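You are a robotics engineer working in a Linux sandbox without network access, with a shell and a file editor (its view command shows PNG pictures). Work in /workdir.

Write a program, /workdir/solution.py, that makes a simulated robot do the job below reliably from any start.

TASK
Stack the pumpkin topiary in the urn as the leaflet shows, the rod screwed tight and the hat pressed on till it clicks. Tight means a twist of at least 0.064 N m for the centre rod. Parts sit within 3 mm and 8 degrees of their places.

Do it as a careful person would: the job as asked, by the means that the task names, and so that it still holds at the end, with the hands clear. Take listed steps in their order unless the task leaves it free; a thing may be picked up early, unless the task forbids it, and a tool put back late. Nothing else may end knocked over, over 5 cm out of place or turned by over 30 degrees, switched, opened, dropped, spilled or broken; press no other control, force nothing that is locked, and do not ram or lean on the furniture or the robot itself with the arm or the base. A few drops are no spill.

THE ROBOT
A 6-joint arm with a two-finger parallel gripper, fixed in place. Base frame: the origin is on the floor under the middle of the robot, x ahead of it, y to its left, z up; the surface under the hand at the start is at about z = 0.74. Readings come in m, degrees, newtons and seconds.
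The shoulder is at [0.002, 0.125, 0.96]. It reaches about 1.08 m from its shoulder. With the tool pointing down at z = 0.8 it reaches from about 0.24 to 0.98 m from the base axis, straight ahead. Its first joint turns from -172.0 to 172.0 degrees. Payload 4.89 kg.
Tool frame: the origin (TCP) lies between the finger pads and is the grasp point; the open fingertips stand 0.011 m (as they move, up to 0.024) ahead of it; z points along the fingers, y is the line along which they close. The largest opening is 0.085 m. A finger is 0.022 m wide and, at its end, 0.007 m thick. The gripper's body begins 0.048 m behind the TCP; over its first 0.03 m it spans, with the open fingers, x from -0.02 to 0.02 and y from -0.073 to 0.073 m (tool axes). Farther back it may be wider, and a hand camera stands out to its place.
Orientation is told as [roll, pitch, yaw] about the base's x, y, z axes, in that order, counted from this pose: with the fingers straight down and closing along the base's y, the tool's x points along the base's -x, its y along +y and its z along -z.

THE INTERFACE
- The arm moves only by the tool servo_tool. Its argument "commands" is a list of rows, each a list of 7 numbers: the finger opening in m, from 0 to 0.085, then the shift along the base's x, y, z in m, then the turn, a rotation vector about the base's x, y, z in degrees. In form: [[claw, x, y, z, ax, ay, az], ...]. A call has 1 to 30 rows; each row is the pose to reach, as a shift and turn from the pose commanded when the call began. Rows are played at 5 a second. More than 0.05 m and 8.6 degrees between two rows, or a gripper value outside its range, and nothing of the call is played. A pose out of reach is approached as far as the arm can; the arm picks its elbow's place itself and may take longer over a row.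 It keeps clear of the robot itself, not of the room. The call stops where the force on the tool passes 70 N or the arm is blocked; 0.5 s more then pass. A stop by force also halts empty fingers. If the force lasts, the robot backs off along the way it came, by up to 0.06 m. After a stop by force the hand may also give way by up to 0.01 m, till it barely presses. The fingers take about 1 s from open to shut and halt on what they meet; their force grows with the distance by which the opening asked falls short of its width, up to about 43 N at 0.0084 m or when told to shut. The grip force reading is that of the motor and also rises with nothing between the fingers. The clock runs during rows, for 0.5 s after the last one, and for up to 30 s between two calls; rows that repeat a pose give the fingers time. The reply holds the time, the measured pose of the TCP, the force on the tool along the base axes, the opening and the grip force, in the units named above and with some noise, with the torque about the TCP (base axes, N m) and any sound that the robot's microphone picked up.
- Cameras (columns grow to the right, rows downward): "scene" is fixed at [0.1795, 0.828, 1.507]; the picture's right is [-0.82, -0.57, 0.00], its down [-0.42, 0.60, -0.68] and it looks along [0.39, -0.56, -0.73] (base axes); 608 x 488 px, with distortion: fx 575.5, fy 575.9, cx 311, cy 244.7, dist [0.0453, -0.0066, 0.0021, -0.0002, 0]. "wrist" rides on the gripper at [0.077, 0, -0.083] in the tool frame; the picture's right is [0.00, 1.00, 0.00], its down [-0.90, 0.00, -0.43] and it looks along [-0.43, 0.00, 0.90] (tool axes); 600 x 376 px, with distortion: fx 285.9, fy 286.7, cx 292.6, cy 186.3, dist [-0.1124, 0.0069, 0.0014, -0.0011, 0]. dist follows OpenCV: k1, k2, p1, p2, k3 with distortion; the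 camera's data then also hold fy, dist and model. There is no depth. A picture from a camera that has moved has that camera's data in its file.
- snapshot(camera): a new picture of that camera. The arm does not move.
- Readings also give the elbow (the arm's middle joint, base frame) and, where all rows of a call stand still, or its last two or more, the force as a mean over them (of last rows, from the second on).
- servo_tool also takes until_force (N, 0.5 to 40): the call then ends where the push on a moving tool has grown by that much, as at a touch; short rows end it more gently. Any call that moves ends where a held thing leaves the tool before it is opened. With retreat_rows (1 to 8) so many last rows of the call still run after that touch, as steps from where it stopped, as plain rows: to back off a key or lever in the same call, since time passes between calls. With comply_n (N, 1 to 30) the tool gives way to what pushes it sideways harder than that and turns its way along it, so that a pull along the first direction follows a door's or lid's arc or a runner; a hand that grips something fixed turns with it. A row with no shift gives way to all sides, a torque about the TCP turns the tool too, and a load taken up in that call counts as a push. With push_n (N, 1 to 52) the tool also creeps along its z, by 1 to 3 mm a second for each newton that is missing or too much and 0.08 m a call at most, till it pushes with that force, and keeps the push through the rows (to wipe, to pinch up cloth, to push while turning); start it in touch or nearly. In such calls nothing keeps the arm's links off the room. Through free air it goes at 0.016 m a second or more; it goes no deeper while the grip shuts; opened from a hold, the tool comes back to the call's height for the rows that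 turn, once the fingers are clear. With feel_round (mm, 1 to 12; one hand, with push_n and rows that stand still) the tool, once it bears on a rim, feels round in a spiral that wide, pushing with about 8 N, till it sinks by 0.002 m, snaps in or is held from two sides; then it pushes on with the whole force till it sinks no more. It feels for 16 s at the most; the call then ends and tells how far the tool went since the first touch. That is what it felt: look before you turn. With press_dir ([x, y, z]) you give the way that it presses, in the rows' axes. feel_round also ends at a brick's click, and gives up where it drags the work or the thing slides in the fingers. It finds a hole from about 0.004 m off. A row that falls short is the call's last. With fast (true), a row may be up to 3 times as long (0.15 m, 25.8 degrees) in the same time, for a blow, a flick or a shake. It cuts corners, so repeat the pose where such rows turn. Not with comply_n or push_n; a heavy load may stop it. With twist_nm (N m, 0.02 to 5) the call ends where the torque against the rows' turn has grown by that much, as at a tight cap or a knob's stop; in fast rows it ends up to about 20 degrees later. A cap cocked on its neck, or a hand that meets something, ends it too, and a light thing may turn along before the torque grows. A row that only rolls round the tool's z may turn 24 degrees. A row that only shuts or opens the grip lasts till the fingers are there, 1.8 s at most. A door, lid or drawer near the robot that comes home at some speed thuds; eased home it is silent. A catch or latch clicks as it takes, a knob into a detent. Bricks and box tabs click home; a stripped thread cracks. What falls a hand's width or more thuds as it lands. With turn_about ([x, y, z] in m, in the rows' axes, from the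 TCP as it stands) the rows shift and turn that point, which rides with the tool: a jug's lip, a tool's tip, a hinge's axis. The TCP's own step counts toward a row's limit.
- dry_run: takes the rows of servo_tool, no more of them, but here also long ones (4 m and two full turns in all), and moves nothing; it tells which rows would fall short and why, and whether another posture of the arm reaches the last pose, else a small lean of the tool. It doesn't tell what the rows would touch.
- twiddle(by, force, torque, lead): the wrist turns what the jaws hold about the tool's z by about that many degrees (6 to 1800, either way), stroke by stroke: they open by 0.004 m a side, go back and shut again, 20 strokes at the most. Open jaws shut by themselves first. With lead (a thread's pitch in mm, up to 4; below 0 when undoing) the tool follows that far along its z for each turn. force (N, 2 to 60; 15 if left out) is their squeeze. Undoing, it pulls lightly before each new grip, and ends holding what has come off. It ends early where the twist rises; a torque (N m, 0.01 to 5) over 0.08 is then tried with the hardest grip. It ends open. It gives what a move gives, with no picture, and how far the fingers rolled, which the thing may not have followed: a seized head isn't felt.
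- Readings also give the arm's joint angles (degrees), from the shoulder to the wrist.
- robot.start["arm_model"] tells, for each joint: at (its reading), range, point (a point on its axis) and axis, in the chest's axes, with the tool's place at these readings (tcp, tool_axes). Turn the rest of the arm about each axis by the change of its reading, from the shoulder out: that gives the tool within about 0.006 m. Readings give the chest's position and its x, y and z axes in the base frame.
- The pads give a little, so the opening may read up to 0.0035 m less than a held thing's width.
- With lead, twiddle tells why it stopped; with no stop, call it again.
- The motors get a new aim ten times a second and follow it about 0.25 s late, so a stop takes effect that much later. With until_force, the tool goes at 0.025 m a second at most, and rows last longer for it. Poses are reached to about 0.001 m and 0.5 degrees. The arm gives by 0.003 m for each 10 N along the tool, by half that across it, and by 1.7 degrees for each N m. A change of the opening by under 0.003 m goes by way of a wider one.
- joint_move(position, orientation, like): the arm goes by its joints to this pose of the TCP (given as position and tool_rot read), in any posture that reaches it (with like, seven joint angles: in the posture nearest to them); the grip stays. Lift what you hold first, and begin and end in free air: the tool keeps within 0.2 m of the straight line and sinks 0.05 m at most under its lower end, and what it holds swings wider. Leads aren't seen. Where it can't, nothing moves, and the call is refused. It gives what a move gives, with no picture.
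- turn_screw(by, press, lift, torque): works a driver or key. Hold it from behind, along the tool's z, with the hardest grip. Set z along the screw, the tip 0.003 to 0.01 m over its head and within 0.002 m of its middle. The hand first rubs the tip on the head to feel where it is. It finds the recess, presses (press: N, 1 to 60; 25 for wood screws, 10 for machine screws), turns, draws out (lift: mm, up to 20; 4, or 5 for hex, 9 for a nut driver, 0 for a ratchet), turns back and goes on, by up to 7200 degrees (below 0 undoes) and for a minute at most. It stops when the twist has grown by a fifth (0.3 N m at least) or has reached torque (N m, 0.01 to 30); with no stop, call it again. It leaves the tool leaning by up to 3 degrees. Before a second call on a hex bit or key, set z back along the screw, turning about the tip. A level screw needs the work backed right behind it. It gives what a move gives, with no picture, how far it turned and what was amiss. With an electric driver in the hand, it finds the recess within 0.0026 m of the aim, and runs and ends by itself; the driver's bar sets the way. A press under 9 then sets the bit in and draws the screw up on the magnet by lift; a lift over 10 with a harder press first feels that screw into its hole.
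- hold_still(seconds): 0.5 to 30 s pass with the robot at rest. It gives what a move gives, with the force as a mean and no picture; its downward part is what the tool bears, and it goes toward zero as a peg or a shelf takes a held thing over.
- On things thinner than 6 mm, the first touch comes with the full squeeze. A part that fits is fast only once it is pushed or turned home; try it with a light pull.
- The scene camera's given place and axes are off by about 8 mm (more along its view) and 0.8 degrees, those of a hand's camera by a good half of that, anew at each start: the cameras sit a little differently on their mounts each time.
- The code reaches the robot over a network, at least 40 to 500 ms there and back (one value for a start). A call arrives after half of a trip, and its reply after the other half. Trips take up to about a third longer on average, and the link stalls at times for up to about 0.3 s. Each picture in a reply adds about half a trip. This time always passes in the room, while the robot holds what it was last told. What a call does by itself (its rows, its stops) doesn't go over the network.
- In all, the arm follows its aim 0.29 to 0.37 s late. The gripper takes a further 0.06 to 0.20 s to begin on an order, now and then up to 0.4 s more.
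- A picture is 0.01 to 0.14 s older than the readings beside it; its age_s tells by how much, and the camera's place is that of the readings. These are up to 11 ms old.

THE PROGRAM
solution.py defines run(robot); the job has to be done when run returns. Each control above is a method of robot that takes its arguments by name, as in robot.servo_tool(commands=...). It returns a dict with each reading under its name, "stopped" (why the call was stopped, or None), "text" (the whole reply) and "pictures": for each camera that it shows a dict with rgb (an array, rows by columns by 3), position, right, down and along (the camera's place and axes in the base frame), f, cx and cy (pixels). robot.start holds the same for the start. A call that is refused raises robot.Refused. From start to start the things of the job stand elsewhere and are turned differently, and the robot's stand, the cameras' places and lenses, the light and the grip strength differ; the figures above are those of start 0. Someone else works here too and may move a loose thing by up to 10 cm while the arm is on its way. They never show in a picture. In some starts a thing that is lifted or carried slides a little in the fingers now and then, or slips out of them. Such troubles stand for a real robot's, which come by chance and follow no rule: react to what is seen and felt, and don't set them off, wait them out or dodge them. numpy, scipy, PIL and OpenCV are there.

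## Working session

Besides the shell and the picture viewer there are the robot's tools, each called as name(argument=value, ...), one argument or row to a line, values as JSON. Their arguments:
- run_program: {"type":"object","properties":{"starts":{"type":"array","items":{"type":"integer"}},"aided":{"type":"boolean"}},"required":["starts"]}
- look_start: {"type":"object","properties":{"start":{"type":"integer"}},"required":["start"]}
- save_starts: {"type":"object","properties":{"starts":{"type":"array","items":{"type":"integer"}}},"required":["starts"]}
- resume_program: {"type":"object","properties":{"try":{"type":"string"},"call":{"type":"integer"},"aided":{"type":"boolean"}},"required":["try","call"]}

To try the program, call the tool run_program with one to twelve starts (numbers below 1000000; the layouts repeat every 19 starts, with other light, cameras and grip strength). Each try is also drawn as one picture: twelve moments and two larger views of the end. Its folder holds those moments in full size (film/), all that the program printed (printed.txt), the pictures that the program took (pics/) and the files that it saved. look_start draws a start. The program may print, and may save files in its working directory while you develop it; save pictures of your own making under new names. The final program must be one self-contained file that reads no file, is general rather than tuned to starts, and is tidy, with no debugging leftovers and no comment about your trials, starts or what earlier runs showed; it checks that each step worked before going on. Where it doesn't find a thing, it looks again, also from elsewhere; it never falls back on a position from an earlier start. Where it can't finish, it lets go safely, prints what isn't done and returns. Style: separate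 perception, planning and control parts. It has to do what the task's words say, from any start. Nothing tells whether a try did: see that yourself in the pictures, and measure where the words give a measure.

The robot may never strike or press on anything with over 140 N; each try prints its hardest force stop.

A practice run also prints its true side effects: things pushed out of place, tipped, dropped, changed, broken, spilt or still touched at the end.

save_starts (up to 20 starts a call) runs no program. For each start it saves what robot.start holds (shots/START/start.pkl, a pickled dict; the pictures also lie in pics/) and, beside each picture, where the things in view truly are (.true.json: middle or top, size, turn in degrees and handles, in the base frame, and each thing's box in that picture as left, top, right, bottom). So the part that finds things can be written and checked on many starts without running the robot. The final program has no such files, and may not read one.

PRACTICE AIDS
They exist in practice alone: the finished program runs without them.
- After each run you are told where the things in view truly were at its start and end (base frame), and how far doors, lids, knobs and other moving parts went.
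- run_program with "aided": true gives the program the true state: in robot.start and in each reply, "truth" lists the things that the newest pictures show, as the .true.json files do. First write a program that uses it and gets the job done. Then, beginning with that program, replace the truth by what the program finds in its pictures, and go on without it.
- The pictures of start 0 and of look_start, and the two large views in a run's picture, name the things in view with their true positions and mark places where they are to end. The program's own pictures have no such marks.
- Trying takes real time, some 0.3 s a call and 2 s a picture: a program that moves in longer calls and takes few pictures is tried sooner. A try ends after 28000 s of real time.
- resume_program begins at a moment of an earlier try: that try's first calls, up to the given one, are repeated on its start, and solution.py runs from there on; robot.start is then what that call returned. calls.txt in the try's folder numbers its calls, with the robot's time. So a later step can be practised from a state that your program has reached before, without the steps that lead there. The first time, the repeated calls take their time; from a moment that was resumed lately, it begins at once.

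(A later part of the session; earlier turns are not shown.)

```bash
cd /workdir && cat src/30_planning.py src/40_control.py
```

```text
# =============================================================================
# 3. Planning
# =============================================================================

APPROACH = (HOVER + 0.01, 0.025, 0.008, 0.0)      # heights over a grasp at which the hand needs room


class ArmModel:
    """Kinematics of the arm in the posture it starts in: elbow up, wrist over the tool."""

    JOINT_MARGIN = 4.0
    LEAST_ELBOW_BEND = 14.0

    def __init__(self, start):
        model = start["arm_model"]
        chest, turn = np.array(start["chest position"]), np.array(start["chest axes"]).T
        self.moving = [i for i, (low, high) in enumerate(model["range"]) if high > low]
        self.home = np.array(model["at"], float)[self.moving]
        self.points = np.array(model["point"], float)[self.moving] @ turn.T + chest
        self.axes = unit(np.array(model["axis"], float)[self.moving] @ turn.T)
        self.tcp = turn @ np.array(model["tcp"]) + chest
        self.tool = turn @ Rotation.from_matrix(np.array(model["tool_axes"]).T).as_matrix()
        self.low, self.high = (np.array(model["range"], float)[self.moving]
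                               + [self.JOINT_MARGIN, -self.JOINT_MARGIN]).T
        self.low[2] = self.LEAST_ELBOW_BEND
        self.home_yaw = azimuth(-self.tool[:, 0])

    def forward(self, joints):
        """For rows of joint angles: joint points, joint axes, TCP and tool axes."""
        count = len(joints)
        turn, shift = np.tile(np.eye(3), (count, 1, 1)), np.zeros((count, 3))
        points, axes = [], []
        for i, (point, axis) in enumerate(zip(self.points, self.axes)):
            points.append(turn @ point + shift)
            axes.append(turn @ axis)
            turn = turn @ rotation(np.outer(joints[:, i] - self.home[i], axis))
            shift = points[-1] - turn @ point
        return np.stack(points, 1), np.stack(axes, 1), turn @ self.tcp + shift, turn @ self.tool

    def natural_yaw(self, point):
        """The yaw at which the last joint is in the middle of its range."""
        return self.home_yaw + self.home[5] + self.swing(point)

    def swing(self, point):
        pivot = self.points[0]
        return azimuth(point - pivot) - azimuth(self.tcp - pivot)

    def inverse(self, poses):
        """Joint angles for each pose, and whether the arm gets there within its limits."""
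        goal = np.array([pose.point for pose in poses])
        goal_axes = np.array([pose.axes for pose in poses])
        joints = np.tile(self.home, (len(poses), 1))
        joints[:, 0] += [self.swing(pose.point) for pose in poses]
        joints[:, 5] = [self.natural_yaw(pose.point) - pose.yaw for pose in poses]
        for _ in range(25):
            points, axes, tcp, tool = self.forward(joints)
            twist = np.radians(rotation_vector(goal_axes @ tool.transpose(0, 2, 1)))
            error = np.hstack([goal - tcp, 0.3 * twist])
            miss = np.linalg.norm(error, axis=1)
            if miss.max() < 2e-4:
                break
            jacobian = np.concatenate([np.cross(axes, tcp[:, None] - points), 0.3 * axes], 2)
            normal = jacobian @ jacobian.transpose(0, 2, 1) + 1e-5 * np.eye(6)
            step = np.degrees(np.linalg.solve(normal, jacobian @ error[..., None])[..., 0])
            joints += step * np.minimum(1, 20 / (np.abs(step).max(1, keepdims=True) + 1e-9))
            joints[:, 2] = np.maximum(joints[:, 2], self.low[2] / 2)
        within = ((joints >= self.low) & (joints <= self.high)).all(1)
        return joints, within & (miss < 1e-3) & (np.abs(joints[:, 4] - 90) < 70)

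    def link_spheres(self, joints):
        """Spheres (x, y, z, radius) round the forearm and the wrist, for rows of joint angles."""
        points, axes, _, tool = self.forward(joints)
        elbow, first, second, flange = points[:, 2], points[:, 3], points[:, 4], points[:, 5]
        out = -tool[:, :, 2]
        centre = flange + out * np.sum((second - flange) * out, 1, keepdims=True)
        links = [(elbow, first, 9), (first, second + 0.02 * unit(second - first), 5),
                 (second - 0.02 * unit(centre - second), centre, 4), (centre + 0.02 * out, flange, 4)]
        places = np.concatenate([np.linspace(a, b, count, axis=1) for a, b, count in links], 1)
        return np.concatenate([places, np.full(places.shape[:2] + (1,), 0.055)], 2)


def part_spheres(part):
    """Spheres over a part, in whatever frame the part is given in."""
    kind = part.kind
    if kind is ROD:
        thick = kind.radius
        own = np.linspace(-UP, UP, 12) * (kind.height / 2 - thick)
    else:
        thick = 0.003 if kind is HAT else kind.height / 2
        own = circle(kind.radius - thick, thick - kind.height / 2, 12)[0]
    return np.c_[part.to_base(own), np.full(len(own), thick)]


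class Obstacles:
    """Distances to all that stands on the table; most of it is taken as upright cylinders."""

    def __init__(self, scene):
        self.scene = scene
        posts = []
        if scene.moss is not None:
            x, y, z = scene.moss
            posts += [(x, y, URN_RADIUS, z + 0.002), (x, y, 0.003, z + STUD_HEIGHT)]
        if scene.peg is not None:
            posts.append((*scene.peg[:2], 0.004, scene.table + PEG_TOP))
        for part in scene.loose + [scene.place(index) for index in range(scene.mounted)]:
            posts += self.posts_of(part)
        self.posts = posts

    @staticmethod
    def posts_of(part):
        kind, (x, y, _) = part.kind, part.centre
        if kind is HAT:
            return [(x, y, kind.radius, part.foot[2] + 0.004), (x, y, kind.grip / 2, part.top[2])]
        return [(x, y, kind.radius, part.top[2])]

    def distance(self, places):
        def beside_and_above(beside, above):
            return np.where((beside > 0) & (above > 0), np.hypot(beside, above), np.maximum(beside, above))

        scene, z = self.scene, places[..., 2]
        nearest = np.full(z.shape, 1.0)
        for x, y, radius, top in self.posts:
            beside = np.hypot(places[..., 0] - x, places[..., 1] - y) - radius
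            nearest = np.minimum(nearest, beside_and_above(beside, z - top))
        if scene.moss is not None:
            beside = box_distance((places - scene.moss) @ rotation(scene.urn_yaw * UP), PLINTH.radius + 0.002, 0.0)
            nearest = np.minimum(nearest, beside_and_above(beside, z - scene.table - PLINTH_HEIGHT))
        for tray in scene.trays:
            beside = np.abs(tray_distance(tray, places) + 0.003) - 0.003
            nearest = np.minimum(nearest, beside_and_above(beside, z - scene.table - TRAY_RIM))
        if scene.cloth_distance is not None:
            beside = scene.cloth_distance(places)
            for inset, height in CLOTH_TIERS:
                nearest = np.minimum(nearest, beside_and_above(beside + inset, z - scene.table - height))
        if scene.leaflet is not None:
            lean = np.radians(LEAFLET_LEAN)
            setback = np.clip(z - scene.table, 0, LEAFLET_HEIGHT) * np.tan(lean)
            before = (setback - scene.leaflet.to_own(places)[..., 0]) * np.cos(lean) - 0.003
            nearest = np.minimum(nearest, np.maximum(before, z - scene.table - LEAFLET_HEIGHT - 0.01))
        return nearest


def approach_opening(kind):
    return kind.grip + (0.022 if kind in (ROD, HAT) else 0.016)


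def grip_poses(part, yaw, lean):
    """Poses that hold an upright part from this side: the deep hold first, then a shallow one."""
    kind, pose = part.kind, Pose(part.centre, yaw, lean)
    if kind is ROD:
        return [replace(pose, point=part.top - 0.022 * UP)]
    sine, cosine = np.sin(np.radians(max(lean, 0.1))), np.cos(np.radians(lean))
    corner = np.array([-PAD_WIDTH / 2, 0, fingertip_reach(kind.grip)])
    level, up = np.array([cosine, 0, sine]), np.array([sine, 0, -cosine])
    # The pads' lowest corner comes `below` the middle of the part, and `bearing` below its widest band.
    if kind is HAT:
        depths = [(kind.height / 2 - 0.005, 0.006)]
    elif kind is COLLAR:
        depths = [(0.0037, 0.004)]
    else:
        depths = [(below, below) for below in (min(0.014, kind.height / 2 - 0.003), 0.006)]
    poses = []
    for below, bearing in depths:
        back = -bearing * sine / cosine
        front = min(bearing * cosine / sine, PAD_WIDTH / cosine + back)
        poses.append(pose.with_tool_point_at(corner + below * up + (back + front) / 2 * level, part.centre))
    return poses


def rod_passes(held, length):
    """Whether the rod misses palm and camera when it stands out of a held part by this length."""
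    x, _, z = (held.top + np.outer(np.linspace(0, length, 20), held.axis)).T
    palm = (z < -0.046) & (x - ROD.radius < 0.021 + 0.017 * (z < -0.08))
    camera = (z < -0.082) & (x + ROD.radius > 0.064)
    return length < 0 or not (palm | camera).any()


def upright_attitude(held):
    """Lean and roll of the tool that make a held part stand upright, as far as the tool can lean."""
    x, y, z = TOOL_DOWN @ held.axis * -np.sign(held.axis[2])
    return float(np.clip(-np.degrees(np.arcsin(x)), -30, 48)), float(np.degrees(np.arctan2(y, max(z, 0.5))))


def next_aim(misses, catch):
    """Where a pin most likely is, as a shift from where it was seen, now that it was missed at these
    shifts. A part goes over the pin when it comes within `catch` of it."""
    shifts = square_grid(np.linspace(-5 * catch, 5 * catch, 41))
    chance = (1 + np.sum(shifts ** 2, -1) / catch ** 2) ** -2.0
    for miss in misses:
        chance *= 1 - 0.9 * np.exp(-(np.linalg.norm(shifts - at_height(miss, 0.0), axis=-1) / catch) ** 4)
    return shifts[np.unravel_index(ndimage.gaussian_filter(chance, 2.5).argmax(), chance.shape)]


class Planner:
    """Chooses poses and paths that the arm can reach without touching anything."""

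    PATH_MARGIN = 0.015
    LEANS = (THREADING_LEAN, 14.0, 0.0, 35.0, 42.0)

    def __init__(self, model, scene, hand):
        self.model, self.scene, self.hand = model, scene, hand

    def supposing(self, **changes):
        """A planner for the scene with some things changed or left out."""
        return Planner(self.model, replace(self.scene, **changes), self.hand)

    # ---- Reach and room ----

    @property
    def hub(self):
        """A place in open space, between the base and the urn, where the tool can take any attitude."""
        bearing = 0.0 if self.scene.moss is None else np.clip(azimuth(self.scene.moss), -50, 90)
        return 0.52 * heading(bearing) + (self.scene.table + 0.34) * UP

    def clearance(self, poses, opening, held=None):
        """For each pose the least gap round fingers, hand, arm and held part; -1 if out of reach."""
        obstacles = Obstacles(self.scene)
        joints, reached = self.model.inverse(poses)
        fingers, body = finger_spheres(opening), hand_spheres(opening)
        if held is not None:
            fingers = np.vstack([fingers, part_spheres(held)])

        def gaps(spheres, table_counts):
            distance = obstacles.distance(spheres[..., :3])
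            if table_counts:
                distance = np.minimum(distance, spheres[..., 2] - self.scene.table)
            return (distance - spheres[..., 3]).min(1)

        # The bulkier and the less exactly known a piece of the robot is, the more room it gets.
        gap = np.minimum.reduce([gaps(np.array([pose.placed(fingers) for pose in poses]), False),
                                 gaps(np.array([pose.placed(body) for pose in poses]), True) - 0.003,
                                 gaps(self.model.link_spheres(joints), True) - 0.010])
        return np.where(reached, gap, -1.0)

    def swung(self, pose):
        """The pose with the whole arm swung a little toward the hub, and so away from the robot's body."""
        turn = np.clip(self.model.swing(self.hub) - self.model.swing(pose.point), -8.0, 8.0)
        return pose.turned(rotation(turn * UP), self.model.points[0])

    def robot_accepts(self, poses):
        """Whether the robot, which knows its own body, would reach these poses by way of the hub."""
        leaving, coming = self.swung(self.hand.pose), self.swung(poses[0])
        way = [leaving, replace(leaving, point=self.hub), replace(coming, point=self.hub), coming]
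        return self.hand.rehearse(way + poses)[len(way):].all()

    def best(self, options, opening, held=None, enough=0.015, least=0.001):
        """Of options (poses, cost), the last pose of the one that has room at the lowest cost, or None."""
        if not options:
            return None
        gaps = np.split(self.clearance([pose for poses, _ in options for pose in poses], opening, held),
                        np.cumsum([len(poses) for poses, _ in options])[:-1])
        rated = sorted((cost + 3 * max(0.0, 1 - gap.min() / enough), k)
                       for k, ((_, cost), gap) in enumerate(zip(options, gaps)) if gap.min() >= least)
        return next((options[k][0][-1] for _, k in rated if self.robot_accepts(options[k][0])), None)

    def yaws(self, point, step, phase=0.0):
        """All yaws phase + k * step that the last joint allows near this point."""
        middle = self.model.natural_yaw(point)
        first = middle + wrap(phase - middle, step)
        return [yaw for yaw in first + step * np.arange(-180 // step, 180 // step + 1) if abs(yaw - middle) < 178]

    # ---- Paths ----

    def way_points(self, start, goal):
        """Poses that a path may go through: over its ends, from there toward the hub, and at the hub."""
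        places = [self.hub]
        for end, other in ((start, goal), (goal, start)):
            inward = unit(at_height(self.hub - end.point, 0.0))
            heights = {end.point[2] + rise for rise in (0.02, 0.06, 0.12, 0.2)} | {other.point[2]}
            places += [at_height(end.point + shift * inward, z) for shift in (0.0, 0.12) for z in heights
                       if end.point[2] < z < self.hub[2] + 0.1]
        return [replace(end, point=place) for place in places for end in (start, goal)] + \
               [self.swung(end.raised(rise)) for end in (start, goal) for rise in (0.0, 0.06, 0.12)]

    def path(self, goal):
        """The shortest clear way from here to goal, through as few way points as will do."""
        hand = self.hand
        nodes = [hand.pose, goal] + self.way_points(hand.pose, goal)
        gaps = self.clearance(nodes, hand.gap, hand.held)
        if gaps[1] < 0:
            raise Trouble("a pose that is needed is blocked or out of reach")

        def room_needed(poses):
            points = np.array([pose.point for pose in poses])
            near_ends = [max(gaps[k], -0.02) - 0.002 + 0.1 * np.linalg.norm(points - nodes[k].point, axis=1)
                         for k in (0, 1)]
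            return np.minimum(self.PATH_MARGIN, np.minimum(*near_ends))

        @lru_cache(maxsize=None)
        def is_clear(a, b):
            poses = nodes[a].steps_to(nodes[b], 0.012, 5.0)
            return (self.clearance(poses, hand.gap, hand.held) >= room_needed(poses)).all()

        places = np.array([(*pose.point, pose.yaw / 400, pose.lean / 200) for pose in nodes])
        length = np.linalg.norm(places[:, None] - places, axis=-1) + 0.03
        length[:, gaps < room_needed(nodes)] = np.inf
        while True:
            before = csgraph.dijkstra(length, indices=0, return_predecessors=True)[1]
            if before[1] < 0:
                raise Trouble("no clear path was found for the arm")
            legs = [(before[1], 1)]
            while legs[0][0] != 0:
                legs.insert(0, (before[legs[0][0]], legs[0][0]))
            blocked = next((leg for leg in legs if not is_clear(*leg)), None)
            if blocked is None:
                route = [nodes[end] for _, end in legs]
                blocked = next((leg for leg, reached in zip(legs, hand.rehearse(route)) if not reached), None)
                if blocked is None:
                    return route
            length[blocked] = np.inf

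    # ---- Poses to look from ----

    @staticmethod
    def camera_pose(target, distance, yaw, lean, aside=(0.0, 0.0)):
        """The pose from which the hand camera sees target, `aside` of the picture's middle."""
        pitch = np.radians(CAMERA_PITCH)
        along, down = np.array([-np.sin(pitch), 0, np.cos(pitch)]), np.array([-np.cos(pitch), 0, -np.sin(pitch)])
        ray = unit(along + aside[0] * np.array([0.0, 1.0, 0.0]) + aside[1] * down)
        return Pose(target, yaw, lean).with_tool_point_at(CAMERA_IN_TOOL + distance * ray, target)

    def close_view(self, target, distance, yaw, lean=CAMERA_PITCH, aside=(0.0, 0.0)):
        """A free pose near the one asked for, from which the hand camera sees target, or None."""
        options = [([self.camera_pose(target, distance + farther, turned, lean + steeper, aside)],
                    abs(turned - yaw) / 100 + 20 * farther + steeper / 8)
                   for farther in (0.0, 0.04, 0.08) for steeper in (0, 15, 30) for turned in self.yaws(target, 15, yaw)]
        return self.best(options, self.hand.gap, self.hand.held, enough=0.03, least=0.012)

    def high_view(self, target, turn=0.0):
        """A pose over all that stands on the table, as near as can be to looking down on target, or None."""
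        options = []
        for share in np.arange(0, 0.9, 0.1):
            place = at_height(target + share * (self.hub - target), self.scene.table)
            options += [([self.camera_pose(place, 0.44, self.model.natural_yaw(place) + turn + more, 15.0)],
                         10 * share + abs(more) / 60) for more in (0, -25, 25, -50, 50)]
        return self.best(options, self.hand.gap, self.hand.held)

    # ---- Poses to work in ----

    def grasp(self, part, rod_length):
        """A pose that holds an upright part and leaves a way for the rod, if that is to stand out of the
        part; None if there is none. A collar is safest with each pad square on a leaf."""
        kind, options = part.kind, []
        leans = {ROD: (0.0, 14.0, 27.0), HAT: np.arange(0.0, 43.0, 7.0)}.get(kind, self.LEANS)
        for rank, lean in enumerate(leans):
            for yaw in self.yaws(part.centre, LOBE / 2 if kind is COLLAR else LOBE / 4, part.yaw):
                between_leaves = kind is COLLAR and abs(wrap(yaw - part.yaw, LOBE)) < LOBE / 4
                for shallow, pose in enumerate(grip_poses(part, yaw, lean)):
                    cost = 5 * rank + 25 * between_leaves + 1.2 * shallow + abs(yaw - self.hand.pose.yaw) / 400
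                    if rod_passes(pose.holding(part), rod_length):
                        options.append(([pose.raised(rise) for rise in APPROACH], cost))
        return self.best_grasp(part, options, least=0.001)

    def grasp_of_fallen(self, collar):
        """A pose that holds a collar in any attitude by two leaves that are about level; None if there is none."""
        fingers, options = finger_spheres(approach_opening(COLLAR)), []
        for leaf in heading(np.arange(LOBE / 2, 360, LOBE)) @ collar.frame.T:
            slope = turn_between(unit(at_height(leaf, 0.0)), leaf)
            for yaw in self.yaws(collar.centre, 360, azimuth(leaf) - 90) if abs(leaf[2]) < 0.45 else ():
                for pose in (each for lean in self.LEANS for each in grip_poses(collar, yaw, lean)):
                    pose = pose.turned(slope, collar.centre)
                    if pose.placed(fingers)[:, 2].min() > self.scene.support(collar.centre) + 0.002:
                        options.append(([pose.raised(rise) for rise in APPROACH], abs(leaf[2])))
        return self.best_grasp(collar, options, least=-0.002)

    def best_grasp(self, part, options, least):
        others = [other for other in self.scene.loose if apart(other.centre, part.centre) > 0.02]
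        return self.supposing(loose=others, peg=None).best(options, approach_opening(part.kind), enough=0.008, least=least)

    def setting_pose(self, place, travel):
        """The pose that sets the held part upright on its place, coming from `travel` above it; or None."""
        held, now = self.hand.held, self.hand.pose
        lean, roll = upright_attitude(held)
        if held.kind in STACK:
            yaws = self.yaws(place.centre, LOBE, place.yaw - Pose(now.point, 0.0, lean, roll).carrying(held).yaw)
        else:
            yaws = self.yaws(place.centre, 15.0, now.yaw)
        wished = self.model.natural_yaw(place.centre) if held.kind is ROD else now.yaw
        options = []
        for yaw in yaws:
            pose = Pose(place.foot, yaw, lean, roll).with_tool_point_at(held.foot, place.foot)
            options.append(([pose.raised(travel), pose.raised(travel / 2), pose], abs(yaw - wished) / 100))
        return self.supposing(mounted=0).best(options, approach_opening(held.kind), enough=0.02, least=-0.002)

    def free_place(self, kind):
        """A place for a part on the open table, on the robot's side of the urn."""
        scene = self.scene
        around = heading(azimuth(self.hub - scene.moss if apart(self.hub, scene.moss) > 0.1 else -scene.moss)
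                         + np.arange(-80, 81, 10.0))
        places = np.concatenate([scene.moss + radius * around for radius in (0.15, 0.18, 0.21)])
        places[:, 2] = scene.table + TRAY_RIM
        room = np.minimum(Obstacles(scene).distance(places), 0.07) - 0.05 * np.linalg.norm(places - self.hub, axis=1)
        return standing(kind, places[room.argmax()], scene)


# =============================================================================
# 4. Control
# =============================================================================


class Hand:
    """Moves the tool, and keeps the newest readings and what the fingers hold."""

    ROW_SHIFT, ROW_TURN, ROWS_PER_CALL = 0.035, 7.0, 30

    def __init__(self, robot, model):
        self.robot, self.model = robot, model
        self.reading = robot.start
        self.opening = FULL_OPEN      # what the fingers are told
        self.held = None              # the part between them, in the tool's frame
        self.heard = ""

    @property
    def pose(self):
        point = np.array(self.reading["position"], float)
        roll, lean, yaw = self.reading["tool_rot"]
        expected = self.model.natural_yaw(point) - self.reading["joint angles"][-1]
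        return Pose(point, expected + wrap(yaw - expected), lean, roll)

    @property
    def width(self):
        return float(self.reading["grip_width"])

    @property
    def gap(self):
        """The width between the fingers during the next move."""
        return self.opening if self.held is None else self.held.kind.grip

    @property
    def carried(self):
        """The held part in the base frame."""
        return self.pose.carrying(self.held)

    def grips(self, kind):
        return -0.007 < self.width - kind.grip < 0.005 and self.width > 0.006

    def note(self, reply):
        self.reading = reply
        self.heard += f" {reply.get('heard') or ''}"
        if self.held is not None and ("left the tool" in (reply["stopped"] or "") or not self.grips(self.held.kind)):
            name, self.held = self.held.kind.name, None
            raise Trouble(f"the {name} slipped out of the fingers")
        return reply

    def rows(self, poses):
        start, rows, last = self.pose, [], np.zeros(3)
        for pose in poses:
            turn = rotation_vector(pose.axes @ start.axes.T)
            last = min((turn, turn - 360 * unit(turn)), key=lambda way: np.linalg.norm(way - last))
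            rows.append([self.opening, *(pose.point - start.point), *last])
        return np.array(rows).tolist()

    def play(self, poses, **options):
        """Go through these poses, a row for each; returns why that stopped early, or None."""
        for chunk in np.array_split(np.arange(len(poses)), -(-len(poses) // self.ROWS_PER_CALL)):
            stopped = self.note(self.robot.servo_tool(commands=self.rows([poses[k] for k in chunk]), **options))["stopped"]
            if stopped:
                return stopped
        return None

    def rehearse(self, route):
        """For each leg of a route: whether the robot would get through it."""
        for stretch in (1, 1.5, 2, 3, 5, 9):
            legs = [a.steps_to(b, 0.04 * stretch, 12.0 * stretch) for a, b in zip([self.pose] + route, route)]
            if sum(map(len, legs)) <= self.ROWS_PER_CALL:
                break
        leg_of_row = [k for k, leg in enumerate(legs) for _ in leg]
        reached = np.ones(len(route), bool)
        try:
            text = self.robot.dry_run(commands=self.rows(sum(legs, [])))["text"]
        except self.robot.Refused:
            return ~reached
        short = re.search(r"would fall short: rows? ([\d, ]+)", text)
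        if short:
            reached[[leg_of_row[int(row) - 1] for row in re.findall(r"\d+", short.group(1))]] = False
        return reached

    def follow(self, route):
        """Go through free air along these way points, and come to rest."""
        poses = [pose for a, b in zip([self.pose] + route, route)
                 for pose in a.steps_to(b, self.ROW_SHIFT, self.ROW_TURN)]
        stopped = self.play(poses + poses[-1:])
        if stopped:
            raise Trouble(f"a move was stopped: {stopped}")
        if np.linalg.norm(self.pose.point - route[-1].point) > 0.008:
            raise Trouble("the arm did not get to where it was sent")

    def line_up(self, in_tool, place, rises):
        """Bring a point that rides with the tool over a place in stages; going down takes up the play."""
        for rise in rises:
            self.follow([self.pose.with_tool_point_at(in_tool, place + rise * UP)])

    def feel_along(self, shift, force, row):
        """Go straight by this shift, `row` at a time; True if something was touched on the way."""
        return self.play(self.pose.steps_to(self.pose.shifted(shift), row, 3.0), until_force=force) is not None

    def load(self):
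        """Force and torque on the tool, at rest."""
        reply = self.note(self.robot.hold_still(seconds=0.5))
        return np.array(reply.get("mean force", reply["force"]), float), np.array(reply["wrist_torque"], float)

    def give_way(self, pivot, may_turn):
        """Yield a little to a push from the side and to a twist about `pivot`; False if there is neither."""
        force, torque = self.load()
        push, twist = at_height(force, 0.0), at_height(torque - np.cross(pivot - self.pose.point, force), 0.0)
        pushed, twisted = np.linalg.norm(push) > 0.7, may_turn and np.linalg.norm(twist) > 0.05
        if pushed or twisted:
            pose = self.pose.turned(rotation(1.2 * twisted * unit(twist)), pivot)
            self.play([pose.shifted(pushed * (0.0004 * unit(push) + 0.00015 * push))] * 2)
        return pushed or twisted

    def set_opening(self, opening):
        self.held, self.opening = None, float(np.clip(opening, 0.0, FULL_OPEN))
        self.play([self.pose] * 3)

    def take(self, part):
        """Shut the fingers on a part; the pads bring it to their middle."""
        self.set_opening(0.0)
        if not self.grips(part.kind):
            raise Trouble(f"the fingers shut to {1000 * self.width:.0f} mm, which does not suit the {part.kind.name}")
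        held = self.pose.holding(part)
        self.held = held.moved(np.array([0.0, -held.centre[1], 0.0]))

    def twiddle(self, by, torque):
        """Turn what is between the fingers; returns whether the twist rose to `torque`."""
        self.held = None
        reply = self.note(self.robot.twiddle(by=by, force=15, torque=torque, lead=np.sign(by) * THREAD_PITCH_MM))
        self.opening = min(FULL_OPEN, self.width)
        return "rose to the torque" in (reply["stopped"] or "")
```

```bash
cd /workdir && cat src/50_job.py; cat exp13.py
```

```text
# =============================================================================
# 5. The job
# =============================================================================

TIGHT_TORQUE = 0.10          # N m asked of the wrist; the job needs 0.064
TOUCH_FORCE = 4.0
SEAT_TOLERANCE = 0.004       # a part that is stopped this near to its seat is on it
MOST_SLIDE = 0.011           # a part may have slid this far in the fingers without it being seen
ATTEMPTS = 6
PECKS = 16                   # tries to get a part over the end of the rod or the stud
# Views of the moss that settle the hand camera's mount: (yaw, lean, place in the picture).
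CALIBRATION_VIEWS = ((0, 27, (0.0, 0.0)), (90, 0, (0.4, -0.1)), (140, 35, (-0.4, -0.2)),
                     (-70, 0, (-0.4, -0.1)), (-140, 35, (0.4, -0.2)))
# Places to look down on, as (beyond, to the left of) the urn; the first three show the usual work place.
SEARCH_PLACES = ((-0.03, -0.2), (-0.03, 0.0), (-0.03, 0.2), (-0.1, 0.42), (-0.25, 0.2), (-0.25, -0.2), (-0.1, -0.42))


class Job:
    """Builds the topiary, checking each step."""

    def __init__(self, robot):
        self.model = ArmModel(robot.start)
        self.hand = Hand(robot, self.model)
        self.eyes = Eyes(robot, self.hand)
        self.scene = Scene()
        self.planner = Planner(self.model, self.scene, self.hand)
        self.home = None              # where the part in work can be put down; None between parts
        self.rod_is_tight = False

    def build(self):
        self.persist(self.survey)
        while self.scene.wanted:
            self.persist(self.add_next_part)
            if not self.rod_is_tight:
                self.persist(self.tighten_rod)
        self.stand_back()

    def persist(self, step):
        """Do a step, trying again after trouble; every other time a held part is put back first."""
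        for attempt in range(ATTEMPTS):
            try:
                return step()
            except Trouble as trouble:
                print(f"Trying again: {trouble}.")
                self.get_clear(put_back=attempt % 2 == 1)
        raise Trouble(f"no success in {ATTEMPTS} attempts")

    # ---- Moving and looking ----

    def go(self, goal):
        self.hand.follow(self.planner.path(goal))

    def view_from(self, pose):
        if pose is None:
            raise Trouble("no place to look from can be reached")
        self.go(pose)
        return self.eyes.hand_view()

    def views_from(self, poses):
        """A view from each of the poses that can be reached."""
        return [self.view_from(pose) for pose in poses if pose is not None]

    def search_pose(self, beyond, left):
        bearing = azimuth(self.scene.moss)
        place = self.scene.moss + beyond * heading(bearing) + left * heading(bearing + 90)
        return self.planner.high_view(place, -25 * np.sign(left))

    def find_urn(self, view):
        """The moss in the urn, roughly; looks with the hand camera if the scene camera does not show it."""
        level = self.scene.table + MOSS_HEIGHT
        for bearing in (0, 40, 80, -40, -80, None):
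            moss = find_moss([view], view.aim(level))
            if moss is not None:
                return moss.centre
            if bearing is not None:
                view = self.view_from(self.planner.high_view(0.6 * heading(bearing)))
        raise Trouble("the urn is not to be seen")

    def survey(self):
        """Find all things from high up, then calibrate the hand camera on the moss and measure them."""
        scene, eyes = self.scene, self.eyes
        eyes.mount, overviews = np.zeros(6), [eyes.overview()]
        scene.moss = self.find_urn(overviews[0])
        views = self.views_from(self.search_pose(*place) for place in SEARCH_PLACES[:3])
        overviews.append(eyes.overview())
        moss = find_moss(views, scene.moss, 0.15) if views else None
        if moss is None:
            raise Trouble("the hand camera does not show the urn")
        scene.moss = calibrate(views, moss.centre, 0.001).thing.centre
        eyes.mount = views[0].mount
        update_furnishings(scene, views, overviews)
        update_parts(scene, views, scene.moss, 0.45)

        middle = self.model.natural_yaw(scene.moss)
        close = self.views_from(self.planner.close_view(scene.moss, 0.21, middle + turn, lean, aside)
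                                for turn, lean, aside in CALIBRATION_VIEWS)
        moss = calibrate(views + close, scene.moss, 0.003)
        if len(close) < 3 or moss.support < 0.8:
            raise Trouble("the views of the urn do not agree")
        eyes.mount = views[0].mount
        scene.moss = moss.thing.centre
        scene.table = scene.moss[2] - MOSS_HEIGHT
        scene.urn_yaw = measure_urn_yaw(scene, close)
        update_furnishings(scene, views + close, overviews)
        update_parts(scene, views + close, scene.moss, 0.45)

    # ---- Fetching a part ----

    def locate(self, kind):
        """A loose part of this kind, measured from close by; looks from elsewhere till one is found."""
        scene, places, misses = self.scene, list(SEARCH_PLACES), 0
        for _ in range(20):
            known = [part for part in scene.loose if part.kind is kind]
            if known:
                expected = min(known, key=lambda part: apart(part.centre, scene.moss))
                views = self.close_views(expected, 60 * (misses // 2))
                for part in update_parts(scene, views, expected.centre, 0.15):
                    if part.kind is kind and apart(part.centre, expected.centre) < 0.02:
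                        return part
                misses += 1
                self.forget(expected)
                if not any(part.kind is kind for part in scene.loose):
                    self.look_over(self.planner.high_view(expected.centre))
            elif places:
                self.look_over(self.search_pose(*places.pop(0)))
        raise Trouble(f"the {kind.name} is not to be seen")

    def look_over(self, pose):
        for view in self.views_from([pose]):
            update_parts(self.scene, [view], view.aim(self.scene.table), 0.4)

    def close_views(self, part, turn):
        """Views from the side that the part will be taken from, or `turn` farther round it.
        Tall parts are seen at a slant, the thin rod from two sides."""
        grasp = self.planner.grasp(part, self.rod_above())
        yaws = [turn + (self.hand.pose.yaw if grasp is None else grasp.yaw)]
        if part.kind is ROD:
            yaws.insert(0, yaws[0] - 90 * np.sign(yaws[0] - self.model.natural_yaw(part.centre) + 1e-6))
        distance, lean = (0.2, CAMERA_PITCH) if part.kind in STACK else (0.22, 0.0)
        return [self.view_from(self.planner.close_view(part.centre, distance, yaw, lean)) for yaw in yaws]

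    def forget(self, part):
        self.scene.loose = [other for other in self.scene.loose if apart(other.centre, part.centre) > 0.02]

    def rod_above(self):
        """How far the rod will stand out of the next part."""
        return self.scene.place(0).top[2] - self.scene.place(self.scene.mounted).top[2] - 1e-6

    def fetch(self, kind):
        """Pick up a part of this kind in a hold that suits its place; if it stands too close to
        other things for that, it is first moved to a free place."""
        self.hand.opening = FULL_OPEN
        part = self.locate(kind)
        grasp = self.planner.grasp(part, self.rod_above())
        if grasp is None:
            self.move_to_free_place(part, self.planner.grasp(part, -1.0))
            part = self.locate(kind)
            grasp = self.planner.grasp(part, self.rod_above())
        self.pick(part, grasp)

    def move_to_free_place(self, part, grasp):
        self.pick(part, grasp)
        self.home = self.planner.free_place(part.kind)
        self.put_down()
        self.hand.opening = FULL_OPEN

    def lay_out_collars(self):
        """See how the loose collars lie after one got away, and lay flat any that leans or stands on edge."""
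        scene = self.scene
        self.hand.opening = FULL_OPEN
        views = self.views_from(self.search_pose(*place) for place in SEARCH_PLACES[:4])
        update_parts(scene, views, scene.moss, 0.45)
        for place in find_leaf_patches(views, scene)[:scene.wanted.count(COLLAR)]:
            yaw = azimuth(place - scene.moss)
            found = measure_fallen_collar(place, self.views_from(
                self.planner.close_view(place, 0.2, yaw + turn, 0.0) for turn in (-100, 0, 100)))
            if found.support > 0.5 and not scene.lies_flat(found.thing):
                self.move_to_free_place(found.thing, self.planner.grasp_of_fallen(found.thing))
        self.home = None

    def pick(self, part, grasp):
        hand, kind = self.hand, part.kind
        if grasp is None:
            raise Trouble(f"the fingers cannot get at the {kind.name}")
        hand.opening = approach_opening(kind)
        check = confirm(part, [self.view_from(grasp.raised(HOVER))], 0.003)
        if check.support < 0.45 or apart(check.thing.centre, part.centre) > 0.004:
            raise Trouble(f"the {kind.name} is no longer where it was")
        if kind is not ROD:
            part, grasp = check.thing, grasp.shifted(check.thing.centre - part.centre)
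        hand.feel_along(grasp.raised(0.01).point - hand.pose.point, 2 * TOUCH_FORCE, 0.005)
        if hand.pose.point[2] < grasp.point[2] + 0.013:
            hand.feel_along(grasp.point - hand.pose.point, TOUCH_FORCE, 0.003)
        if hand.pose.point[2] > grasp.point[2] + 0.003:
            raise Trouble(f"the fingers met something on their way down to the {kind.name}")
        self.home = part
        hand.take(part)
        self.forget(part)
        if kind is ROD:
            self.scene.peg = part.foot
        hand.follow([hand.pose.raised(HOVER + 0.01)])

    def check_hold(self, view):
        """Measure the held part anew; returns whether it sits in the fingers as was thought."""
        hand, expected = self.hand, self.hand.carried
        found = measure_held(expected, view)
        if found.support < 0.55:
            raise Trouble(f"the {expected.kind.name} does not sit in the fingers as it should")
        part = revised_hold(expected, found.thing)
        hand.held = hand.pose.holding(part)
        return np.linalg.norm(rotation_vector(part.frame @ expected.frame.T)) < 2.5

    # ---- Setting it on its place ----

    def add_next_part(self):
        """A part that got away may have dropped into its place, or may lie askew on the table."""
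        kind = self.scene.wanted[0]
        got_away = self.home is not None and self.hand.held is None
        if not (got_away and kind in STACK and self.is_on_stack()):
            if got_away and kind is COLLAR:
                self.lay_out_collars()
            if self.hand.held is None:
                self.fetch(kind)
            self.carry_to_urn()
            self.line_up_over_urn()
            self.set_on_place()
        self.home = None
        self.scene.mounted += 1

    def set_on_place(self):
        place = self.scene.place(self.scene.mounted)
        if place.kind is ROD:
            self.feel_for_foot()
            thread = self.mouth()[2] - THREAD_LENGTH
            self.slide_on(self.mouth(), thread + THREAD_LENGTH / 2, thread - THREAD_LENGTH / 2)
            return
        self.slide_on(self.mouth(), place.foot[2] + SEAT_TOLERANCE, place.foot[2] - MOST_SLIDE)
        if place.kind is HAT:
            self.press_hat_home()
        self.let_go_and_rise()
        if not self.is_on_stack():
            raise Trouble(f"the {place.kind.name} is not to be seen on its place")

    def mouth(self):
        """The end of the stud or of the rod, which the next part goes over."""
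        return self.scene.place(0).top if self.scene.mounted else self.scene.moss + STUD_HEIGHT * UP

    def setting_pose(self):
        """The pose that holds the part upright with its foot at the mouth."""
        place = self.scene.place(self.scene.mounted)
        travel = self.mouth()[2] - place.foot[2]
        pose = self.planner.setting_pose(place, travel + 0.03)
        if pose is None:
            raise Trouble(f"there is no room to set the {place.kind.name} on its place")
        return pose.raised(travel)

    def carry_to_urn(self):
        """Look at the urn past the held part, and measure both."""
        scene, pose = self.scene, self.setting_pose()
        for distance, turn in ((0.3, 0), (0.38, 45), (0.38, -45)):
            view = self.view_from(self.planner.close_view(scene.moss, distance, pose.yaw + turn, pose.lean, (0.0, -0.3)))
            moss = measure_moss(view, scene.moss)
            if moss is not None:
                moved = apart(moss, scene.moss)
                scene.moss = moss if moved > 0.002 else (moss + scene.moss) / 2
                if moved > 0.01:
                    scene.urn_yaw = measure_urn_yaw(scene, [view])
                self.check_hold(view)
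                return
        raise Trouble("the urn is not to be seen where it was")

    def line_up_over_urn(self):
        for _ in range(3):
            view = self.view_from(self.setting_pose().raised(0.02))
            moss = measure_moss(view, self.scene.moss)
            if moss is not None and apart(moss, self.scene.moss) > 0.004:
                raise Trouble("the urn is no longer where it was")
            if self.check_hold(view):
                return

    def feel_for_foot(self):
        """Touch the moss with the held rod, which tells how far its foot stands out of the fingers."""
        hand, moss = self.hand, self.scene.moss
        hand.line_up(hand.held.foot, moss + 0.016 * heading(hand.pose.yaw + 90), (0.03,))
        if not (hand.feel_along(-0.022 * UP, TOUCH_FORCE, 0.004) or hand.feel_along(-0.018 * UP, TOUCH_FORCE, 0.0015)):
            raise Trouble("the moss is not felt under the rod")
        hand.held = hand.pose.holding(hand.carried.moved((moss[2] - hand.carried.foot[2]) * UP))
        hand.follow([hand.pose.raised(STUD_HEIGHT + 0.01)])

    def find_mouth(self, mouth):
        """Get the held part's foot over the end of a pin; where it lands on that end, try beside it."""
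        hand, misses = self.hand, []
        catch = 0.0011 if hand.held.kind is ROD else 0.0022
        hand.line_up(hand.held.foot, mouth, (0.012, 0.007))
        for _ in range(PECKS):
            hand.line_up(hand.held.foot, mouth + next_aim(misses, catch), (0.0035,))
            for _ in range(3):
                hand.feel_along((mouth[2] - 0.005 - hand.carried.foot[2]) * UP, TOUCH_FORCE, 0.0015)
                if hand.carried.foot[2] < mouth[2] - 0.0035:
                    return
                misses.append(hand.carried.foot - mouth)
                if not hand.give_way(hand.carried.foot, may_turn=False):
                    break
            hand.follow([hand.pose.raised(0.005)])
        raise Trouble(f"the {hand.held.kind.name} does not go over the end of its pin")

    def slide_on(self, mouth, highest, lowest):
        """Lower the held part over the end of a pin until its foot bears on something between two heights."""
        hand = self.hand
        kind, hand.heard = hand.held.kind, ""
        self.find_mouth(mouth)
        for _ in range(12):
            left = hand.carried.foot[2] - highest
            touched = (left > 0.008 and hand.feel_along((0.004 - left) * UP, TOUCH_FORCE, 0.005)
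                       or hand.feel_along((lowest - 0.002 - hand.carried.foot[2]) * UP, TOUCH_FORCE, 0.0015))
            if hand.carried.foot[2] < lowest:
                raise Trouble(f"the {kind.name} found nothing to sit on")
            if touched and hand.carried.foot[2] < highest:
                return
            hand.give_way(hand.carried.centre if kind in STACK else hand.carried.foot, may_turn=kind is not ROD)
        raise Trouble(f"the {kind.name} sticks before it is on its place")

    def press_hat_home(self):
        hand = self.hand
        for force in (8, 14, 22, 32):
            if re.search("snap|click", hand.heard):
                return
            hand.feel_along(-(0.004 + 0.0003 * force) * UP, force, 0.001)
        if not re.search("snap|click", hand.heard):
            raise Trouble("the hat does not click")

    def let_go_and_rise(self):
        hand = self.hand
        hand.set_opening(approach_opening(hand.held.kind))
        hand.follow([replace(hand.pose, point=at_height(hand.pose.point, self.scene.place(0).top[2] + 0.075))])

    def is_on_stack(self):
        """Whether the next part shows in its place, from where the hand is or else from straight above."""
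        scene = self.scene
        over_urn = apart(self.hand.pose.point, scene.moss) < URN_RADIUS
        if over_urn and shows_on_stack(self.eyes.hand_view(), scene):
            return True
        pose = self.planner.close_view(scene.place(0).top, 0.17, self.hand.pose.yaw)
        return shows_on_stack(self.view_from(pose), scene)

    def tighten_rod(self):
        """Screw the rod down till the twist rises, and see that it has then sunk to the moss."""
        scene, hand = self.scene, self.hand
        rod = scene.place(0)
        grasp = replace(hand.pose, point=rod.top - 0.022 * UP, lean=0.0, roll=0.0)
        hand.set_opening(ROD.grip + 0.008)
        turns = stops = 0
        while stops < 2:
            if turns > 12:
                raise Trouble("the rod turns on without getting tight")
            hand.follow([grasp.raised(max(THREAD_LENGTH - turns * THREAD_PITCH_MM / 1000, 0.0))])
            stops = stops + 1 if hand.twiddle(360, TIGHT_TORQUE) else 0
            turns += 1
        hand.set_opening(approach_opening(ROD))
        if not rod_is_down(self.eyes.hand_view(), scene):
            raise Trouble("the rod is not down on the moss")
        self.rod_is_tight = True
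        hand.follow([hand.pose.raised(0.06)])

    # ---- Letting go ----

    def put_down(self):
        """Set the held part down at its home, by touch; the rod goes on its peg."""
        hand, place = self.hand, self.home
        pose = self.planner.supposing(peg=None).setting_pose(place, HOVER)
        if pose is None:
            raise Trouble(f"there is no room to put the {place.kind.name} down")
        self.go(pose.raised(HOVER))
        if place.kind is ROD:
            mouth = place.foot + (PEG_TOP - PEG_FOOT) * UP
            self.slide_on(mouth, place.foot[2] + MOST_SLIDE, place.foot[2] - MOST_SLIDE)
        elif not hand.feel_along((-HOVER - MOST_SLIDE) * UP, TOUCH_FORCE, 0.003):
            raise Trouble(f"nothing was felt under the {place.kind.name}")
        hand.set_opening(approach_opening(place.kind))
        self.scene.loose.append(place)
        hand.follow([hand.pose.raised(HOVER)])

    def get_clear(self, put_back):
        """After trouble: rise clear of the work, and perhaps put back what the fingers hold."""
        hand = self.hand
        try:
            if hand.held is None:
                hand.set_opening(max(hand.width, hand.opening) + 0.012)
            lowest = hand.pose.point - 0.03 * UP if hand.held is None else hand.carried.foot
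            at_urn = self.scene.moss is not None and apart(lowest, self.scene.moss) < URN_RADIUS
            clear = self.scene.place(0).top[2] + 0.025 if at_urn and self.scene.mounted else self.scene.table + 0.1
            if lowest[2] < clear:
                hand.feel_along((clear - lowest[2]) * UP, 2 * TOUCH_FORCE, 0.005)
            if put_back and hand.held is not None:
                self.put_down()
        except Trouble as trouble:
            print(f"While getting clear: {trouble}.")

    def stand_back(self):
        self.hand.opening = FULL_OPEN
        self.go(replace(self.hand.pose, point=self.planner.hub + 0.04 * UP))

    def not_done(self):
        steps = [f"the {kind.name} is not on its place" for kind in self.scene.wanted]
        return steps + ["the rod is not screwed tight"] * (not self.rod_is_tight)


def run(robot):
    job = Job(robot)
    try:
        job.build()
        print("Done: the rod is tight, all parts are stacked on it, and the hat has clicked.")
    except (Trouble, robot.Refused) as trouble:
        job.get_clear(put_back=True)
        print(f"Stopped: {trouble}. Not done: {'; '.join(job.not_done()) or 'standing back'}.")

_watch('measure_fallen_collar'); _watch('find_leaf_patches')
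def _run(robot):
    job=Job(robot); job.persist(job.survey); sc,hand=job.scene,job.hand
    rng=np.random.default_rng(int(abs(hand.pose.point[0])*1e6)); job.rod_above=lambda:0.085
    states=[]; snap=robot.snapshot
    def snapshot(**k):
        r=snap(**k)
        if hand.held is None: states.extend((t['centre'],t['tilt']) for t in r['truth'] if 'leaf ' in t['name'] and (3<t['tilt']<177 or t['centre'][2]>.751) and t['centre'][2]<.83)
        return r
    robot.snapshot=snapshot
    def get():
        if hand.held is None:
            if job.home is not None:
                job.lay_out_collars(); n=len(states); job.look_over(job.search_pose(*SEARCH_PLACES[1]))
                if len(states)>n: print('STILL',states[-1])
            job.fetch(COLLAR)
    what=''
    for n in range(7):
        states.clear(); log('CYCLE',n)
        try: job.persist(get); ok='ok'
        except Trouble: ok='FAILED'
        if n: print(n,what,states[:1],ok)
        if ok=='FAILED' or n==6: break
        for _ in range(50):
            what=rng.choice(['rim','rim','rim','plinth','part','edge']); d=heading(rng.uniform(0,360)); lean=27; z=.79
            if what=='rim':
                t=sc.trays[rng.integers(2)]; rr=np.arange(0,.2,.001); p=t.centre+d*(rr[np.abs(tray_distance(t,t.centre+rr[:,None]*d)).argmin()]+rng.uniform(-.022,.018))
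            elif what=='plinth': p=sc.moss+d*rng.uniform(.075,.095)
            elif what=='part': p=rng.choice([q for q in sc.loose if q.kind is not ROD]).centre+d*rng.uniform(.025,.04); z=.81
            else: p=job.planner.free_place(COLLAR).centre; lean=-35; z=.8
            pose=job.planner.best([([Pose(p,y,lean).with_tool_point_at(hand.held.centre,at_height(p,z+dz))],dz*100) for y in job.planner.yaws(p,30) for dz in (0,.02,.04)],.07,hand.held,least=.004)
            if pose is not None and np.hypot(*p[:2])<.9: break
        try: job.go(pose)
        except Trouble as t: print('exp',t); what='?'
        hand.set_opening(.07); job.get_clear(False)
    if hand.held: job.put_down()
```

```bash
cd /workdir && ls runs/033_start12 runs/033_start12/film && cat runs/033_start12/printed.txt && cat dev_spy.py && cat lg.sh && grep -n CYCLE runs/033_start12/log.txt
```

```text
runs/033_start12:
calls.txt
film
film.png
log.pkl
log.txt
pics
printed.txt
solution.py

runs/033_start12/film:
00_0s.png
01_16s.png
02_59s.png
03_79s.png
04_110s.png
05_160s.png
06_204s.png
07_293s.png
08_367s.png
09_461s.png
10_639s.png
11_687s.png
1 plinth [] ok
2 rim [([0.487, -0.612, 0.753], 11)] ok
3 rim [([0.071, -0.675, 0.751], 17)] ok
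4 rim [] ok
exp the leaf collar slipped out of the fingers
Trying again: the fingers shut to 3 mm, which does not suit the leaf collar.
Trying again: the fingers shut to 0 mm, which does not suit the leaf collar.
Trying again: the fingers met something on their way down to the leaf collar.
Trying again: the fingers met something on their way down to the leaf collar.
Trying again: the fingers met something on their way down to the leaf collar.
Trying again: the fingers met something on their way down to the leaf collar.
5 ? [([0.171, -0.596, 0.786], 13)] FAILED


import pickle,builtins,traceback,inspect,time as _time
_LOG=[]
def log(*a): _LOG.append(' '.join(str(x) for x in a))
def print(*a): builtins.print(*a); log('PRINT',*a)
KINDS={'large':LARGE,'medium':MEDIUM,'small':SMALL,'leaf ':COLLAR,'centre':ROD,'witch':HAT}
SKIP=('time_s','position','tool_rot','force','wrist_torque','grip_width','finger_force','joint angles','elbow','chest position','chest axes',"joints allow a turn about the tool's z of",'mean force','text','stopped','truth','pictures')
_SKIPF=('f','where','note','play','follow','go','view_from','views_from','<listcomp>','<genexpr>','hand_view','overview','persist','build','run','_run','wrapped','add_next_part','keep')
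def where():
    fr=inspect.currentframe(); out=[]
    while fr is not None and fr.f_code.co_name!='build':
        if fr.f_code.co_name not in _SKIPF: out.append(fr.f_code.co_name)
        fr=fr.f_back
    return '.'.join(out[::-1][-2:]) if fr is not None else 'end'
class Spy:
    def __init__(s,robot): s.r=robot; s.start=robot.start; s.Refused=robot.Refused; s.log=[]; s.last=robot.start; s.truth=robot.start.get('truth') or []; s.n=0; s.dry=0; s.job=None; s.keep(robot.start)
    def keep(s,r):
        for c,p in r.get('pictures',{}).items():
            p=dict(p); p['rgb']=cv2.imencode('.png',p['rgb'])[1]; j=s.job
            s.log.append(dict(tag=where(),cam=c,pic=p,truth=r.get('truth'),reading={k:v for k,v in s.last.items() if k not in('pictures','truth','text')},
              mount=None if j is None else j.eyes.mount.copy(),moss=None if j is None else j.scene.moss,mounted=0 if j is None else j.scene.mounted,
              held=None if j is None or j.hand.held is None else (j.hand.held.kind.name,j.hand.held.centre,j.hand.held.frame)))
    def __getattr__(s,n):
        def f(**kw):
            r=getattr(s.r,n)(**kw); s.n+=1
            if n=='snapshot': s.keep(r); s.truth=r.get('truth') or []; log('  #',s.n,'PIC',len(s.log)-1,kw['camera'],where())
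            elif n!='dry_run':
                s.last=r; h=s.job.hand.held
                foot='' if h is None else 'foot %.4f'%Pose(np.array(r['position']),*r['tool_rot'][::-1]).to_base(h.foot)[2]
                log('  .',s.n,where(),r['time_s'],r['position'],r['tool_rot'],'F',r.get('mean force',r['force']),'T',r['wrist_torque'],'g',r['grip_width'],r['finger_force'],foot,'dry%d'%s.dry if s.dry else '',(r['stopped'] or '').replace('the force on the tool changed by as much as was asked','TOUCH')[:90].split(';')[0],{k:v for k,v in r.items() if k not in SKIP and not k.startswith('stopped')} or ''); s.dry=0
            else: s.dry+=1
            return r
        return f
    def save(s): pickle.dump(s.log,open('log.pkl','wb')); open('log.txt','w').write('\n'.join(_LOG)+'\n')
def _err(thing):
    T=[t for t in SPY.truth if (thing.kind is MOSS and 'urn' in t['name']) or any(t['name'].startswith(k) and v is thing.kind for k,v in KINDS.items())]
    if not T: return ''
    t=min(T,key=lambda t:np.linalg.norm(t['centre']-thing.centre)); d=(thing.centre-t['centre'])*1e3
    return 'err %s truetilt %s yawerr %.1f'%(d.round(1),t['tilt'],wrap(thing.yaw-t['yaw'],45))
def _watch(name):
    fn=globals()[name]
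    def wrapped(*a,**k):
        r=fn(*a,**k)
        if name=='confirm' and inspect.currentframe().f_back.f_code.co_name!='pick': return r
        if isinstance(r,Measurement): log('M',name,r.thing.kind.name,r.thing.centre.round(4),'tilt %.1f sup %.2f vis %.2f'%(r.thing.tilt,r.support,r.visible),'moved',((r.thing.centre-getattr(a[0],'centre',r.thing.centre))*1e3).round(1),_err(r.thing))
        elif name=='update_parts': log('M',name,[(p.kind.name[:6],p.centre[:2].round(3).tolist()) for p in r],'known',len(a[0].loose))
        elif name=='measure_moss': log('M moss',r,'' if r is None else ((r-a[1])*1e3).round(1),'' if r is None else _err(Thing(MOSS,r)))
        elif name=='update_furnishings': s=a[0]; log('M furn',None if s.leaflet is None else (s.leaflet.centre.round(3),round(s.leaflet.yaw)),[(t.centre[:2].round(3),round(t.yaw)) for t in s.trays],s.cloth_distance is not None)
        else: log('M',name,r)
        return r
    globals()[name]=wrapped
for _n in ('confirm','measure_held','rod_is_down','measure_moss','update_parts','calibrate','update_furnishings','measure_urn_yaw','shows_on_stack'): _watch(_n)
_run=run; _init=Job.__init__
def _init2(self,robot): _init(self,robot); robot.job=self
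Job.__init__=_init2
def run(robot):
    global SPY
    SPY=Spy(robot); t0=_time.process_time()
    try: _run(SPY)
    except Exception: log(traceback.format_exc()); raise
    finally: log('CPU',_time.process_time()-t0); SPY.save()
#!/bin/bash
# lg.sh run pattern before after
grep -m${5:-1} -B$3 -A$4 -- "$2" runs/$1/log.txt | sed 's/  */ /g; s/, /,/g; s/stopped in row/row/' | cut -c1-${W:-190}
27:CYCLE 0
42:CYCLE 1
87:CYCLE 2
144:CYCLE 3
198:CYCLE 4
243:CYCLE 5
```

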